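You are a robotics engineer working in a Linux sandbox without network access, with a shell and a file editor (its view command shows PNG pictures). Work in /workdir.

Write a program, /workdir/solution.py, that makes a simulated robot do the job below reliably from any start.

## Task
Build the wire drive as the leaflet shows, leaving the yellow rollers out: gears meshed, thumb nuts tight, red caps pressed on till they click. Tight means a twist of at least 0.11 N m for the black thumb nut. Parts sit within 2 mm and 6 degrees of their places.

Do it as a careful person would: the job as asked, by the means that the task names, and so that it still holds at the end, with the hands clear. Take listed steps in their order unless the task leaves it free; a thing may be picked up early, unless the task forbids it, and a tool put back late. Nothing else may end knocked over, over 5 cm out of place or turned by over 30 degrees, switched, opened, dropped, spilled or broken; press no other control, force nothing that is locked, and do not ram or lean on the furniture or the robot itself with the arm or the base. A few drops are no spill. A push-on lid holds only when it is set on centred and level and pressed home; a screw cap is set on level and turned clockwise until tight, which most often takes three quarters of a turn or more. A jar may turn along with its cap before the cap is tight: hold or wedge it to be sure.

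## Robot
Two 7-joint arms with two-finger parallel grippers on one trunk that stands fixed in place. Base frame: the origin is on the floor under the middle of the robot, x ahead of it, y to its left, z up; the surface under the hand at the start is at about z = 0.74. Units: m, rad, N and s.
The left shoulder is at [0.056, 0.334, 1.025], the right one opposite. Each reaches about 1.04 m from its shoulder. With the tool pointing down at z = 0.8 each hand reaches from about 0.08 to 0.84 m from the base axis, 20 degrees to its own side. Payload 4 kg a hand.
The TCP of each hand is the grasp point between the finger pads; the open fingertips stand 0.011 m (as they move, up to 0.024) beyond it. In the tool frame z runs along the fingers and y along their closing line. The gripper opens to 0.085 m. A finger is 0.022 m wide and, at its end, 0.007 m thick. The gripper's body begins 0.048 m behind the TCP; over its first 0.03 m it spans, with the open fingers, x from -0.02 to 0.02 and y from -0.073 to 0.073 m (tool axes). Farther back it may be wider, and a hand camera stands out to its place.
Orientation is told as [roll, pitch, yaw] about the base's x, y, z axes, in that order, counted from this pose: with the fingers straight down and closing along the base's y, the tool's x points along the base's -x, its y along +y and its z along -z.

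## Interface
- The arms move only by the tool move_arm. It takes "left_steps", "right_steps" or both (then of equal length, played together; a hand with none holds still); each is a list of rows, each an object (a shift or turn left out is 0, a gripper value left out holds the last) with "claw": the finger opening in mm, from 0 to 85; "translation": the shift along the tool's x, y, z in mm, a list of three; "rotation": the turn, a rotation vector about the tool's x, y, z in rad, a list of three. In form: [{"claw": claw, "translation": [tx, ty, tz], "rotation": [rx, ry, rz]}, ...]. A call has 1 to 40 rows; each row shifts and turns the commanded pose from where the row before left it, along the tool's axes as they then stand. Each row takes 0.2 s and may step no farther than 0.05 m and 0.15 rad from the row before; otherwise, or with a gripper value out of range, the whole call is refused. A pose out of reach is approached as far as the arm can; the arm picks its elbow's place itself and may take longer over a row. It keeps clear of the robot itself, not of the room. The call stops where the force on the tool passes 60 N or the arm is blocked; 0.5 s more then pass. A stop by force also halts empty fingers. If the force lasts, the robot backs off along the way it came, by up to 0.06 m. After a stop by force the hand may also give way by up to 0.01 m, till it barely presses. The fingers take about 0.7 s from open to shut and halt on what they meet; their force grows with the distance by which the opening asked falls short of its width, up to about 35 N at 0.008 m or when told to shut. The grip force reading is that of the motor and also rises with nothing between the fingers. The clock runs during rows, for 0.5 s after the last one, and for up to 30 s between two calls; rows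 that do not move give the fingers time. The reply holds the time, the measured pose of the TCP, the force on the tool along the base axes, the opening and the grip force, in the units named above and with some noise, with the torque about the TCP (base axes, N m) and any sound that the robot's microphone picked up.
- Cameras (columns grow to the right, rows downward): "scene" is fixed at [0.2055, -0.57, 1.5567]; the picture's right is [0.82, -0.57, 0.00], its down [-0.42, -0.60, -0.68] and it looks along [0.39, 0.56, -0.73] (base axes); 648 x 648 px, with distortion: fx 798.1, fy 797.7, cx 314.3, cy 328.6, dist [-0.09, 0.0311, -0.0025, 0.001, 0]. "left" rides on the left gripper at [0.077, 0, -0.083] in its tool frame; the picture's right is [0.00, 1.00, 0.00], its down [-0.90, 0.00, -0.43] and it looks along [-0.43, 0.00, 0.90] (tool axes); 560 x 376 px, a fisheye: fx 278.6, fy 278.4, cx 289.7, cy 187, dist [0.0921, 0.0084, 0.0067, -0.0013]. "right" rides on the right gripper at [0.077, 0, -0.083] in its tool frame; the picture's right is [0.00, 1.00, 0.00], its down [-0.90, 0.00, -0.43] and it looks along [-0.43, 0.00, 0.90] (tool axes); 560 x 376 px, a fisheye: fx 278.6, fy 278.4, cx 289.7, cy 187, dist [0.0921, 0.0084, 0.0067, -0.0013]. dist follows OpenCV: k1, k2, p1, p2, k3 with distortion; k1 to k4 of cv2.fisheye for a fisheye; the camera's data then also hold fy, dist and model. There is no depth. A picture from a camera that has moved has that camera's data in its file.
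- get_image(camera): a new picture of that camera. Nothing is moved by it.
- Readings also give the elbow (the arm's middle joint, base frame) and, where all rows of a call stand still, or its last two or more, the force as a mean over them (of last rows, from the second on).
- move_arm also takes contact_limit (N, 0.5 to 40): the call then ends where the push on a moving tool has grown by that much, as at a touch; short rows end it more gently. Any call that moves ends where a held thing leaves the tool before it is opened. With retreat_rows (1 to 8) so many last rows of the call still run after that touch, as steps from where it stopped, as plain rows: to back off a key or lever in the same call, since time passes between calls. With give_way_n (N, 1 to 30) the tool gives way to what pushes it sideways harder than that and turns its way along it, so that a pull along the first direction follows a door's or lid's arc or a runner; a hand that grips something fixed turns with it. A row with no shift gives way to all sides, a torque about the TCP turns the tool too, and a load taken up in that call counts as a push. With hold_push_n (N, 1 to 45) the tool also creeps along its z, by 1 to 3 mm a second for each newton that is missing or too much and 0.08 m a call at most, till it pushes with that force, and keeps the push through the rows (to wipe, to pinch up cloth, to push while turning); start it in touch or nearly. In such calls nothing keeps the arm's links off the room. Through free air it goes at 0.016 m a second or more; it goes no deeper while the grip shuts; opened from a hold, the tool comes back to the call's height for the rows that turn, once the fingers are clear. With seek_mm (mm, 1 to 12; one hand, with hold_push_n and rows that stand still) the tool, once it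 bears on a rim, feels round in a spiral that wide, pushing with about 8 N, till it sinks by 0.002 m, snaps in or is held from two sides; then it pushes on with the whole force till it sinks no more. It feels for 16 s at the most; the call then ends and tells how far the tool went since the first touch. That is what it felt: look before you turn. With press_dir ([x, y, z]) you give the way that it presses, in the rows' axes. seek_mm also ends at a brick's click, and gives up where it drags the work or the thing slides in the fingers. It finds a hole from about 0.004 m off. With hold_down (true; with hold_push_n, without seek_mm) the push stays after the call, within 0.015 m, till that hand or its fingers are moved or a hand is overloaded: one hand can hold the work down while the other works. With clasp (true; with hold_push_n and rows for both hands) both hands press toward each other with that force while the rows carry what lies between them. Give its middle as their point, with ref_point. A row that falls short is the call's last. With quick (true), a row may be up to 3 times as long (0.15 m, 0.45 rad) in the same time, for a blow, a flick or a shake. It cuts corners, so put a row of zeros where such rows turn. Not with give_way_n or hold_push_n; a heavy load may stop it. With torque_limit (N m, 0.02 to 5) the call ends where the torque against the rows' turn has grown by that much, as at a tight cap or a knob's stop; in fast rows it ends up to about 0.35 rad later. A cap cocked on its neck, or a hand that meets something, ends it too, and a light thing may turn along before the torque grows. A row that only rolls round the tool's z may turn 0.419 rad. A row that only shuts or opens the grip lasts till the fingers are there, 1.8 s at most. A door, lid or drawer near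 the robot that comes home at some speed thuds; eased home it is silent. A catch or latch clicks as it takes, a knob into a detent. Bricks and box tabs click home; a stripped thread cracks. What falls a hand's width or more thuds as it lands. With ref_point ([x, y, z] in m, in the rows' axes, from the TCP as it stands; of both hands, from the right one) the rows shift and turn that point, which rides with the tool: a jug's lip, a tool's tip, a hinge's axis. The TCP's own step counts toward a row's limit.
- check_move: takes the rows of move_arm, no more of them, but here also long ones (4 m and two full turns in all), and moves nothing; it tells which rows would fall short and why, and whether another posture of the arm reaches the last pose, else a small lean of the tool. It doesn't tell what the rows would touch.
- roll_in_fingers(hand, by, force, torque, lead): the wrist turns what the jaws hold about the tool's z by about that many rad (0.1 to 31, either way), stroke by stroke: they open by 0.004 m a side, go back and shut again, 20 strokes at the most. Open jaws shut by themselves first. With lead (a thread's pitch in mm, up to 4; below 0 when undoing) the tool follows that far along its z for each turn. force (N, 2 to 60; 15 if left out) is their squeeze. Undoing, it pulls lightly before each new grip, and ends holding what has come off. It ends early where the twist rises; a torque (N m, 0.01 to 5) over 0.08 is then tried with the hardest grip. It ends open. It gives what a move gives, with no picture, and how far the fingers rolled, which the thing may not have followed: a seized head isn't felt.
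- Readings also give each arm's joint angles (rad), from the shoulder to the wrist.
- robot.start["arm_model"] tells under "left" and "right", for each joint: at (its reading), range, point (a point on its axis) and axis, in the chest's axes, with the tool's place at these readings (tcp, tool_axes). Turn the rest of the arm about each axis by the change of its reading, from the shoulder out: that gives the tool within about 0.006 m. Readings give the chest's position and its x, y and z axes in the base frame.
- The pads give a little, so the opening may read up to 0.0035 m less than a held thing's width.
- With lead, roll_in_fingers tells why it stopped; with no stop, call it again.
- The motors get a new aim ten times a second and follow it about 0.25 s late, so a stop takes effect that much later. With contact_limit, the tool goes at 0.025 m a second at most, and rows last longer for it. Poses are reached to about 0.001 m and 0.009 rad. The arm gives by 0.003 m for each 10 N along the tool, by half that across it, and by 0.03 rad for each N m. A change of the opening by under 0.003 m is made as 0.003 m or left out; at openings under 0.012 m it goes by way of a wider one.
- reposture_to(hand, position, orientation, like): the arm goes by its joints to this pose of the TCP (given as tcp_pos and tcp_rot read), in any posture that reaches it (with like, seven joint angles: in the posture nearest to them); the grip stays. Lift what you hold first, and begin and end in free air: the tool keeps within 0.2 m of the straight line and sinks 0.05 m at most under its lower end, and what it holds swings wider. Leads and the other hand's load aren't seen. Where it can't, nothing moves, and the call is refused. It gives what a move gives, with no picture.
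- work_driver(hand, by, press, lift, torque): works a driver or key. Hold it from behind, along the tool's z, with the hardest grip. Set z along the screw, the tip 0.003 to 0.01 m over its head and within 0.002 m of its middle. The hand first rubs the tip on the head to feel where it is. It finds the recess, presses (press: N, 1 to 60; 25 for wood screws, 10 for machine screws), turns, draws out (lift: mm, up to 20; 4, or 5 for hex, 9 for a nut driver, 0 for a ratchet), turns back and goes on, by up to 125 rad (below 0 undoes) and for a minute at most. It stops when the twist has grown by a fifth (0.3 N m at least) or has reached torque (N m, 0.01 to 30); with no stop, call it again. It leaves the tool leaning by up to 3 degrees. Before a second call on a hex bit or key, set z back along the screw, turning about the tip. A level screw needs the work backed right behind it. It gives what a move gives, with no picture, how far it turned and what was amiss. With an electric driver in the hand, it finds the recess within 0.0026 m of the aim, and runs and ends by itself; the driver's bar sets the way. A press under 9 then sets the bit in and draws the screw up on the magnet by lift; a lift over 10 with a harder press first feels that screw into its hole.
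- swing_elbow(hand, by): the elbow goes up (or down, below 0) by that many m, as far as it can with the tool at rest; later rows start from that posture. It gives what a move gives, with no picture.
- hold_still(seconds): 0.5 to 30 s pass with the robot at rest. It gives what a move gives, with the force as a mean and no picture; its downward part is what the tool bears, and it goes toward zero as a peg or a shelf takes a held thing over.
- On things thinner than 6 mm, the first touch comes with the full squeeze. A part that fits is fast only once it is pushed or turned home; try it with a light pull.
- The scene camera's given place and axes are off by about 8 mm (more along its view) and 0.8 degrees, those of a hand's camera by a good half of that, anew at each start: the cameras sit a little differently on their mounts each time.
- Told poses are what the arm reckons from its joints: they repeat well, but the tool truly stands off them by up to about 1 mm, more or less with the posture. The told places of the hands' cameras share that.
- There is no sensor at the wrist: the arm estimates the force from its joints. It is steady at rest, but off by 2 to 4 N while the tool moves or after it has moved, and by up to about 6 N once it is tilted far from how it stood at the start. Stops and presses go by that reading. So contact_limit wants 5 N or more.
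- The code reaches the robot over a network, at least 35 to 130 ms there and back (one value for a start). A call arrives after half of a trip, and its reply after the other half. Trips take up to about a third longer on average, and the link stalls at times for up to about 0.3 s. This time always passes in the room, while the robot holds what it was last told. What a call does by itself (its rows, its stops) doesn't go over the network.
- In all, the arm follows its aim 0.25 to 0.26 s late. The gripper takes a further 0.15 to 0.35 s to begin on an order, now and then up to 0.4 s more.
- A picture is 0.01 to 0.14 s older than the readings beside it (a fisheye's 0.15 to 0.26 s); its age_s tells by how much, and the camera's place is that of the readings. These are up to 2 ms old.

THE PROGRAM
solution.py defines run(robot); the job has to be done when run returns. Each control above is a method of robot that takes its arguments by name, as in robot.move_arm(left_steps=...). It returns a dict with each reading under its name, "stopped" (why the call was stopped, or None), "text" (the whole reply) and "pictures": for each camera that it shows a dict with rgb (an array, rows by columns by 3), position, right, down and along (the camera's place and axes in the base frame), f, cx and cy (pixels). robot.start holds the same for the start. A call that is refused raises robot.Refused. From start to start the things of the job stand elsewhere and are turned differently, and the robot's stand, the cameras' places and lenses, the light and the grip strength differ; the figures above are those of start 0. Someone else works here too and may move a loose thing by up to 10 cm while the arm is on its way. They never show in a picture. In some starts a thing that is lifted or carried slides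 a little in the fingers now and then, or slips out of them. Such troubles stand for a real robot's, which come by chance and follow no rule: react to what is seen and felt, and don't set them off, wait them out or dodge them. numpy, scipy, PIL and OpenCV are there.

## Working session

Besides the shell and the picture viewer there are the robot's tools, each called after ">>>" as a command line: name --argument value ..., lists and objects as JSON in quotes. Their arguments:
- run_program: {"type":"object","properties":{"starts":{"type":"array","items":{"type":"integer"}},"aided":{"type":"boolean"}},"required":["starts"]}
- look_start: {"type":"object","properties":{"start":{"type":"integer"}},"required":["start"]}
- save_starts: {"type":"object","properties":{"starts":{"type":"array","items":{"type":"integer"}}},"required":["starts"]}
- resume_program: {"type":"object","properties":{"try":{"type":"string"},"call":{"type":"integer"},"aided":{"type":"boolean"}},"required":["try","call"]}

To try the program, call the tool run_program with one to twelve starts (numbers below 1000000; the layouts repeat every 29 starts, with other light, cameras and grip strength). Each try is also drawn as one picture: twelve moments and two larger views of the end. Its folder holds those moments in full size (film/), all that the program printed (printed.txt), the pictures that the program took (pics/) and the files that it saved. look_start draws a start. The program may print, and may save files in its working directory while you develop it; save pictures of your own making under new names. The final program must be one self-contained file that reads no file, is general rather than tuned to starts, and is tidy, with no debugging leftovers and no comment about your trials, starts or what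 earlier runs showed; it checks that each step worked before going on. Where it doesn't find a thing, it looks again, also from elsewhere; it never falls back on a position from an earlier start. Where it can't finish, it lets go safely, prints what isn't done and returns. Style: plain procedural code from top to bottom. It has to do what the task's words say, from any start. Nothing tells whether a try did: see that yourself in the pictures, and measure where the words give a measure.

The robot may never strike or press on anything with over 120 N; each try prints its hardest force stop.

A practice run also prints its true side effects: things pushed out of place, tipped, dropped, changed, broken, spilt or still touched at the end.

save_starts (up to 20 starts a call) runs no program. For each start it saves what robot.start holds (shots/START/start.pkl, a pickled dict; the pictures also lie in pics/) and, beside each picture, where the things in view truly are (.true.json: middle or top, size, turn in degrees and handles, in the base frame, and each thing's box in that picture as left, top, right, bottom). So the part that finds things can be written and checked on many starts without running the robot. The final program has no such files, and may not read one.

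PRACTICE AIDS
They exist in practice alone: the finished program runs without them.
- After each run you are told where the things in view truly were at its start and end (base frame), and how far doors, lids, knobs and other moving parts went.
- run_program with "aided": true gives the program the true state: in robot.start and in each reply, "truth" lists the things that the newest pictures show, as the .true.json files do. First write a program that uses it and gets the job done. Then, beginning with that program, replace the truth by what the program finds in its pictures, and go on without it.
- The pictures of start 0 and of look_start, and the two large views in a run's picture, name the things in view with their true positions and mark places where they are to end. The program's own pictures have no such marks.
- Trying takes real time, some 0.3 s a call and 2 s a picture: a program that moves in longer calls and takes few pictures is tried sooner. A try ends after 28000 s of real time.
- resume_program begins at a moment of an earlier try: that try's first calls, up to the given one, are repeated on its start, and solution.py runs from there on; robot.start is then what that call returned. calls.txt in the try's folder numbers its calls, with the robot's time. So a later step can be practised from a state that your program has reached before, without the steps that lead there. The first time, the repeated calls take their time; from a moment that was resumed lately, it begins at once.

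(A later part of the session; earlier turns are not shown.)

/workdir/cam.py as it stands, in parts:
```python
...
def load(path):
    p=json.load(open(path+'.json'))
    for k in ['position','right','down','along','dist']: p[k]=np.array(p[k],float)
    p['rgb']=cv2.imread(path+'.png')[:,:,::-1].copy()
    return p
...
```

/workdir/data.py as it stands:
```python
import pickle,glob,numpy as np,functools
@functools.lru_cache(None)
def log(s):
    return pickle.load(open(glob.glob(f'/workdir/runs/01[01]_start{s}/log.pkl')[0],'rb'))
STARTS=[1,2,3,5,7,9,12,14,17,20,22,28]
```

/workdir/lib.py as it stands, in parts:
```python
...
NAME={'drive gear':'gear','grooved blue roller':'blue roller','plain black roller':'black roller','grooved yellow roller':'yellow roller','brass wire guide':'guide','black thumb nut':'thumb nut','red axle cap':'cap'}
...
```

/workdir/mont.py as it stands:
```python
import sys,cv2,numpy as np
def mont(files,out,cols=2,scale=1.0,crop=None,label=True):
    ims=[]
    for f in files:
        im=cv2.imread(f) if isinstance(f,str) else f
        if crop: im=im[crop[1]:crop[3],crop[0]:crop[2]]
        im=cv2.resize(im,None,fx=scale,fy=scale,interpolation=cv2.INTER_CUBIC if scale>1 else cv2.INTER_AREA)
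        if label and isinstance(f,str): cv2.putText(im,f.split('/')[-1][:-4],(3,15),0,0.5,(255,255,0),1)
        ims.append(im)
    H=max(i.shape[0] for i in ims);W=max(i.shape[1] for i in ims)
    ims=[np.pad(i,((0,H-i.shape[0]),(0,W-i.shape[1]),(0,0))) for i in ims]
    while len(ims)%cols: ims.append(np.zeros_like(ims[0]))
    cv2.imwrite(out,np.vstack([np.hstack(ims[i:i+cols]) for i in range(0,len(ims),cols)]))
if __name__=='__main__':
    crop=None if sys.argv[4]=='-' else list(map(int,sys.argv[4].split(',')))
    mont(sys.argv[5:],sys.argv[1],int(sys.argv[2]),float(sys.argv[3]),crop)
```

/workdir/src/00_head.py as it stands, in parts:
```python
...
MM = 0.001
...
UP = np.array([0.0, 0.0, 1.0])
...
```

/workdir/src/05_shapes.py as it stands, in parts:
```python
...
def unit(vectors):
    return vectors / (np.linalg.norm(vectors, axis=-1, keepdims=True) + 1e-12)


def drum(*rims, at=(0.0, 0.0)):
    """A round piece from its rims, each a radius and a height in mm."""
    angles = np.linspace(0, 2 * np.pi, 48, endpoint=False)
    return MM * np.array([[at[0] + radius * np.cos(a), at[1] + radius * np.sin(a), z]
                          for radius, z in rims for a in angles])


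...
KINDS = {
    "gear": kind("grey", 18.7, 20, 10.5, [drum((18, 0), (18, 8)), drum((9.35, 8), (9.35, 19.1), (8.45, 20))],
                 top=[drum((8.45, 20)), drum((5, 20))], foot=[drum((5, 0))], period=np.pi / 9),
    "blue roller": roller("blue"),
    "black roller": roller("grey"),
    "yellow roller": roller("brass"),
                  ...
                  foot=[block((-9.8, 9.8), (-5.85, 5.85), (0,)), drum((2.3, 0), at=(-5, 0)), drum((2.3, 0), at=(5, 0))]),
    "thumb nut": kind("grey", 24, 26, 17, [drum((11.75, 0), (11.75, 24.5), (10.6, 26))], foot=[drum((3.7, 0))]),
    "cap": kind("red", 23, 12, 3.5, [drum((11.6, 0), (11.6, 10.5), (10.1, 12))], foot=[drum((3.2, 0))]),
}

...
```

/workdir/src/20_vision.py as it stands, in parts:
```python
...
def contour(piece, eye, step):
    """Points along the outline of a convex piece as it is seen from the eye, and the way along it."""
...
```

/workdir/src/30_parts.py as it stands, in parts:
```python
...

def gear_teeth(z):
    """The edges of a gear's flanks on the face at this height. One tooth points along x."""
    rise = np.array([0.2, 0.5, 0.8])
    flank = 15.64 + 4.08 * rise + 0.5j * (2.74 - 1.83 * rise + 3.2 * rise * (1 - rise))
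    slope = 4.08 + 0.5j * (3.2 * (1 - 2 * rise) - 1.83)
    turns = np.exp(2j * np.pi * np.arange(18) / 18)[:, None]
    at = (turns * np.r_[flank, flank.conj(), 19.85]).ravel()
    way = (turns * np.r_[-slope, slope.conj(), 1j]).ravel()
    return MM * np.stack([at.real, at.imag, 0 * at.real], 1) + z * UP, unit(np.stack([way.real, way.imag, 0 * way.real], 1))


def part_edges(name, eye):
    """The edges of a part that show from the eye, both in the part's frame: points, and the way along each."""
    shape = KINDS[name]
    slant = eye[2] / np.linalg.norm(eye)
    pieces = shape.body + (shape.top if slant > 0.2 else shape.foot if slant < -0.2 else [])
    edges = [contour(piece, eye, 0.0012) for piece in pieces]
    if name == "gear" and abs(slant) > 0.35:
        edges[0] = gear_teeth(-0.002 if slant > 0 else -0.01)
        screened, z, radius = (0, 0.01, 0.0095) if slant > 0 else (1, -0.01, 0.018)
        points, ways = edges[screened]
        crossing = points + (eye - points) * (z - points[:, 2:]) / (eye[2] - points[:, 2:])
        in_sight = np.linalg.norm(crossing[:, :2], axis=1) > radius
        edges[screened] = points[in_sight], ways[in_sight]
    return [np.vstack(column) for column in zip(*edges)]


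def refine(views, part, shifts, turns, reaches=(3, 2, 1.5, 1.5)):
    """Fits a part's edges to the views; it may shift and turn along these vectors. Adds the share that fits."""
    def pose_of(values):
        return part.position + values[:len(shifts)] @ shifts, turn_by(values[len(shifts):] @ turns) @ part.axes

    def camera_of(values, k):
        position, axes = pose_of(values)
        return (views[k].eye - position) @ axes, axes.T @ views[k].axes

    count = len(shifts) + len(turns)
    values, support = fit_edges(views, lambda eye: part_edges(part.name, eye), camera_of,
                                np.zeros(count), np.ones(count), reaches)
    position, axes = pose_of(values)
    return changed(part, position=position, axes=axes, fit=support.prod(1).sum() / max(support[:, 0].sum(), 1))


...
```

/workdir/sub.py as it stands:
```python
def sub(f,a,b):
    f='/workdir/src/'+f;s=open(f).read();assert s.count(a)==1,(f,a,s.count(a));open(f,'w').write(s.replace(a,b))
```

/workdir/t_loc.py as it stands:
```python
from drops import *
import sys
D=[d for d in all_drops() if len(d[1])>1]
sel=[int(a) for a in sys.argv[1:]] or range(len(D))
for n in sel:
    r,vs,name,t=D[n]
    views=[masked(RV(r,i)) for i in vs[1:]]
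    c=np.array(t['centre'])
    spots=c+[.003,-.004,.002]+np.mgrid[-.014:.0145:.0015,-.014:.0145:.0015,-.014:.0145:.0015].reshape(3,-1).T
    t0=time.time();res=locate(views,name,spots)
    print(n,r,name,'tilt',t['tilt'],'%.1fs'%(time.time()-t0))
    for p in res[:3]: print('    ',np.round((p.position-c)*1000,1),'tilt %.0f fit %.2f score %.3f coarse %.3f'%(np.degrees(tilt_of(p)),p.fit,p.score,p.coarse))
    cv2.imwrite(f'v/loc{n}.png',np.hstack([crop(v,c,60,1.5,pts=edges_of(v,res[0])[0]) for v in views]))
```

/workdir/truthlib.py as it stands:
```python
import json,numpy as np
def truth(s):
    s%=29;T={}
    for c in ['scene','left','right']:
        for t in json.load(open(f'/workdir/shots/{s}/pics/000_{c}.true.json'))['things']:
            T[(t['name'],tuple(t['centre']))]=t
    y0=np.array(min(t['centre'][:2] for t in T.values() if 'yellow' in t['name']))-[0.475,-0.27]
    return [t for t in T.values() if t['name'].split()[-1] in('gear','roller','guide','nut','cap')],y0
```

```bash
cd /workdir && python3 - <<'E'
from lib import *
import json
names={}
for f in sorted(glob.glob('shots/*/pics/*scene.true.json'))[:29]:
    d=json.load(open(f)); d=d if isinstance(d,list) else d.get('things',d)
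    for t in d:
        if t['name'] not in NAME: names.setdefault(t['name'],[]).append(t)
for n,l in names.items():
    print(n,len(l))
    for t in l[:3]: print('    ',{k:v for k,v in t.items() if k not in('name','box')})
E
ls shots | head -3; ls shots/0 shots/0/pics 2>/dev/null | head -20
```

```text
wire drive leaflet 3
     {'centre': [0.845, -0.056, 0.873], 'size': [0.42, 0.193, 0.265], 'yaw': -89.0, 'tilt': 0, 'foot_top_z': [0.74, 1.005]}
     {'centre': [0.881, 0.02, 0.873], 'size': [0.42, 0.193, 0.265], 'yaw': -89.0, 'tilt': 0, 'foot_top_z': [0.74, 1.005]}
     {'centre': [0.845, -0.113, 0.873], 'size': [0.42, 0.193, 0.265], 'yaw': -100.0, 'tilt': 0, 'foot_top_z': [0.74, 1.005]}
silver nozzle 3
     {'centre': [0.55, -0.58, 0.897], 'size': [0.025, 0.025, 0.094], 'yaw': -90.0, 'tilt': 0, 'foot_top_z': [0.85, 0.944]}
     {'centre': [0.5, -0.53, 0.897], 'size': [0.025, 0.025, 0.094], 'yaw': -90.0, 'tilt': 0, 'foot_top_z': [0.85, 0.944]}
     {'centre': [0.5, -0.48, 0.897], 'size': [0.025, 0.025, 0.094], 'yaw': -90.0, 'tilt': 0, 'foot_top_z': [0.85, 0.944]}
burnt insulator 4
     {'centre': [0.48, -0.32, 0.746], 'size': [0.018, 0.017, 0.012], 'yaw': -90.0, 'tilt': 0, 'foot_top_z': [0.74, 0.752]}
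     {'centre': [0.53, -0.47, 0.746], 'size': [0.018, 0.017, 0.012], 'yaw': -90.0, 'tilt': 0, 'foot_top_z': [0.74, 0.752]}
     {'centre': [0.53, -0.37, 0.746], 'size': [0.018, 0.017, 0.012], 'yaw': -90.0, 'tilt': 0, 'foot_top_z': [0.74, 0.752]}
copper contact tip 8
     {'centre': [0.55, -0.58, 0.927], 'size': [0.014, 0.012, 0.03], 'yaw': -90.0, 'tilt': 0, 'foot_top_z': [0.912, 0.942]}
     {'centre': [0.5, -0.53, 0.927], 'size': [0.014, 0.012, 0.03], 'yaw': -90.0, 'tilt': 0, 'foot_top_z': [0.912, 0.942]}
     {'centre': [0.5, -0.63, 0.927], 'size': [0.014, 0.012, 0.03], 'yaw': -90.0, 'tilt': 0, 'foot_top_z': [0.912, 0.942]}
0
1
10
shots/0:
pics
start.pkl

shots/0/pics:
000_left.json
000_left.png
000_left.true.json
000_right.json
000_right.png
000_right.true.json
000_scene.json
000_scene.png
000_scene.true.json
```

```bash
cd /workdir && python3 - <<'E'
s=open('src/30_parts.py').read()
a=s.index('def gear_teeth(');b=s.index('def refine(')
s=s[:a]+'''def gear_teeth(z):
    """The edges of a gear's flanks on the face at this height. One tooth points along x."""
    rise = np.array([0.2, 0.5, 0.8])
    flank = 15.64 + 4.08 * rise + 0.5j * (2.74 - 1.83 * rise + 3.2 * rise * (1 - rise))
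    slope = 4.08 + 0.5j * (3.2 * (1 - 2 * rise) - 1.83)
    turns = np.exp(2j * np.pi * np.arange(18) / 18)[:, None]
    at = (turns * np.r_[flank, flank.conj(), 19.85]).ravel()
    way = (turns * np.r_[-slope, slope.conj(), 1j]).ravel()
    return MM * np.stack([at.real, at.imag, 0 * at.real], 1) + z * UP, unit(np.stack([way.real, way.imag, 0 * way.real], 1))


def ribs(radius, heights, count):
    """Lines along the axis, evenly spaced round it."""
    angles, z = np.meshgrid(2 * np.pi * np.arange(count) / count, heights)
    points = MM * np.stack([radius * np.cos(angles), radius * np.sin(angles), z], -1).reshape(-1, 3)
    return points, np.tile(UP, (len(points), 1))


def part_edges(name, eye):
    """The edges of a part that show from the eye, both in the part's frame: points, and the way along each."""
    shape = KINDS[name]
    slant = eye[2] / np.linalg.norm(eye)
    pieces = shape.body + (shape.top if slant > 0.2 else shape.foot if slant < -0.2 else [])
    edges = [contour(piece, eye, 0.0012) for piece in pieces]
    if name == "gear":
        from_side = [gear_teeth(-0.002), gear_teeth(-0.01), ribs(19.85, np.arange(-9, -2, 1.5), 18)]
        edges[:1] = from_side if abs(slant) < 0.6 else [from_side[int(slant < 0)]]
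    if name == "thumb nut" and abs(slant) < FLUTE:
        points, ways = ribs(11.75, np.arange(-10, 10, 4), 18)
        edges.append((points[points @ unit(eye * [1, 1, 0]) > 0.005], ways[points @ unit(eye * [1, 1, 0]) > 0.005]))
    points, ways = [np.vstack(column) for column in zip(*edges)]
    if name == "gear":
        path = points[:, None] + unit(eye - points)[:, None] * np.arange(0.002, 0.035, 0.0015)[:, None]
        radius, z = np.linalg.norm(path[..., :2], axis=2), path[..., 2]
        in_sight = ~((abs(z + 0.006) < 0.0039) & (radius < 0.0185) | (abs(z - 0.004) < 0.0059) & (radius < 0.009)).any(1)
        points, ways = points[in_sight], ways[in_sight]
    return points, ways


FLUTE = 0.6
'''+s[b:]
open('src/30_parts.py','w').write(s)
from sub import sub
sub('05_shapes.py','''(10.6, 26))], foot=[drum((3.7, 0))]),''','''(10.6, 26))],
                      top=[drum((10.6, 26))], foot=[drum((11.75, 0)), drum((3.7, 0))]),''')
sub('05_shapes.py','''(10.1, 12))], foot=[drum((3.2, 0))]),''','''(10.1, 12))],
                top=[drum((10.1, 12))], foot=[drum((11.6, 0)), drum((3.2, 0))]),''')
E
python3 t_loc.py 0 3 4 5 6 7 9 10 13 15 16 17 18 19 20 21 22 23; python3 - <<'E'
import cv2,numpy as np
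ims=[cv2.imread(f'/workdir/v/loc{n}.png') for n in (0,13,4,18,9,17,15,10)]
cv2.imwrite('/workdir/v/d1.png',cv2.resize(np.vstack([np.hstack(ims[i:i+2]) for i in range(0,8,2)]),None,fx=1,fy=1))
E
```

```text
0 020_start1 gear tilt 98 2.1s
     [ 0.2  0.6 -1.1] tilt 99 fit 0.67 score 0.234 coarse 0.136
     [-4.6 -3.8 -8. ] tilt 10 fit 0.40 score 0.104 coarse 0.099
     [-5.  -7.  -4.2] tilt 42 fit 0.39 score 0.101 coarse 0.103
3 020_start1 thumb nut tilt 0 1.3s
     [-0.3  0.5 -0.3] tilt 1 fit 0.57 score 0.415 coarse 0.332
     [-0.2  0.4 -1.8] tilt 179 fit 0.70 score 0.390 coarse 0.290
     [-0.  -2.1  0.9] tilt 25 fit 0.47 score 0.296 coarse 0.279
4 020_start1 cap tilt 180 1.2s
     [ 0.5  0.8 -0.6] tilt 176 fit 0.93 score 0.580 coarse 0.437
     [ 0.5  0.8 -0.6] tilt 176 fit 0.93 score 0.579 coarse 0.464
     [ 0.4  0.9 -0.5] tilt 175 fit 0.94 score 0.579 coarse 0.474
5 020_start1 gear tilt 25 2.0s
     [ 0.3  0.6 -0.7] tilt 25 fit 0.85 score 0.465 coarse 0.240
     [ 2.6  1.2 -3.8] tilt 8 fit 0.45 score 0.284 coarse 0.217
     [-1.1  1.1 -3.3] tilt 45 fit 0.49 score 0.248 coarse 0.219
6 020_start2 gear tilt 132 1.9s
     [0.1 0.1 0.5] tilt 132 fit 0.84 score 0.376 coarse 0.185
     [-2.   2.1 -0.6] tilt 148 fit 0.51 score 0.203 coarse 0.110
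7 020_start2 gear tilt 0 2.0s
     [-0.2  0.2  0.9] tilt 1 fit 0.71 score 0.259 coarse 0.157
     [-0.6  1.   1.4] tilt 8 fit 0.58 score 0.203 coarse 0.153
     [2.8 0.9 5.3] tilt 46 fit 0.44 score 0.156 coarse 0.144
9 020_start2 thumb nut tilt 90 1.3s
     [0.1 0.3 0.2] tilt 90 fit 0.69 score 0.383 coarse 0.278
     [0.3 0.5 1.3] tilt 92 fit 0.58 score 0.305 coarse 0.252
     [ 1.7  2.1 -4.7] tilt 65 fit 0.49 score 0.181 coarse 0.196
10 020_start2 cap tilt 90 1.2s
     [0.6 0.3 0.7] tilt 89 fit 0.86 score 0.442 coarse 0.380
     [ 0.2  0.  -0.2] tilt 92 fit 0.79 score 0.441 coarse 0.409
     [ 4.3  2.8 -1.6] tilt 122 fit 0.49 score 0.259 coarse 0.243
13 020_start28 gear tilt 92 2.3s
     [-1.1 -6.7  1.8] tilt 91 fit 0.52 score 0.138 coarse 0.095
     [ 1.3 -0.2 -4.7] tilt 38 fit 0.42 score 0.114 coarse 0.096
     [-10.3   1.8  -9.3] tilt 105 fit 0.43 score 0.102 coarse 0.094
15 020_start28 thumb nut tilt 90 1.3s
     [-0.3  0.3 -0.5] tilt 90 fit 0.78 score 0.408 coarse 0.310
     [-0.1 -0.1  1. ] tilt 92 fit 0.66 score 0.370 coarse 0.307
     [ 1.1 -0.1 -0.7] tilt 111 fit 0.56 score 0.285 coarse 0.238
16 020_start28 cap tilt 50 1.2s
     [-0.9 -0.1  0.2] tilt 50 fit 0.86 score 0.463 coarse 0.341
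     [-1.  -0.1  0.2] tilt 50 fit 0.86 score 0.461 coarse 0.391
     [-0.4  1.  -0.7] tilt 131 fit 0.82 score 0.440 coarse 0.346
17 020_start5 thumb nut tilt 91 1.3s
     [-0.9  1.1  1.7] tilt 89 fit 0.53 score 0.262 coarse 0.207
     [-1.   1.1  1.5] tilt 98 fit 0.50 score 0.239 coarse 0.178
     [13.5  6.1 -9.3] tilt 55 fit 0.48 score 0.204 coarse 0.185
18 020_start5 cap tilt 180 1.2s
     [-1.   0.9  0.6] tilt 176 fit 0.91 score 0.560 coarse 0.464
     [-0.9  0.8  0.5] tilt 176 fit 0.91 score 0.558 coarse 0.459
     [-1.   0.8  0.8] tilt 177 fit 0.89 score 0.554 coarse 0.478
19 020_start5 thumb nut tilt 90 1.3s
     [-0.5  0.7  0.7] tilt 89 fit 0.72 score 0.332 coarse 0.215
     [-0.6  0.7  1.1] tilt 90 fit 0.73 score 0.325 coarse 0.259
     [-1.   0.7  1. ] tilt 89 fit 0.70 score 0.300 coarse 0.265
20 020_start9 thumb nut tilt 90 1.2s
     [ 0.7 -0.8 -1.3] tilt 89 fit 0.72 score 0.346 coarse 0.262
     [ 1.1 -0.8 -2. ] tilt 90 fit 0.73 score 0.339 coarse 0.237
     [ 0.9 -0.6 -0.9] tilt 90 fit 0.73 score 0.337 coarse 0.245
21 020_start9 thumb nut tilt 0 1.4s
     [-0.2 -0.1 -1.1] tilt 1 fit 0.72 score 0.376 coarse 0.284
     [-0.2 -0.2 -1. ] tilt 1 fit 0.72 score 0.366 coarse 0.251
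     [-0.2 -0.1 -2.7] tilt 179 fit 0.61 score 0.315 coarse 0.236
22 020_start9 cap tilt 22 1.1s
     [-0.5  0.3 -0.4] tilt 23 fit 0.80 score 0.415 coarse 0.361
     [-0.5  0.3 -0.4] tilt 23 fit 0.79 score 0.413 coarse 0.340
     [-0.4  0.5 -0.3] tilt 16 fit 0.55 score 0.402 coarse 0.347
23 020_start9 cap tilt 90 1.1s
     [-0.3  0.1  1.4] tilt 90 fit 0.95 score 0.468 coarse 0.414
     [-0.1  0.4  3.2] tilt 90 fit 0.86 score 0.438 coarse 0.376
     [2.9 0.4 1.6] tilt 129 fit 0.49 score 0.319 coarse 0.289
```

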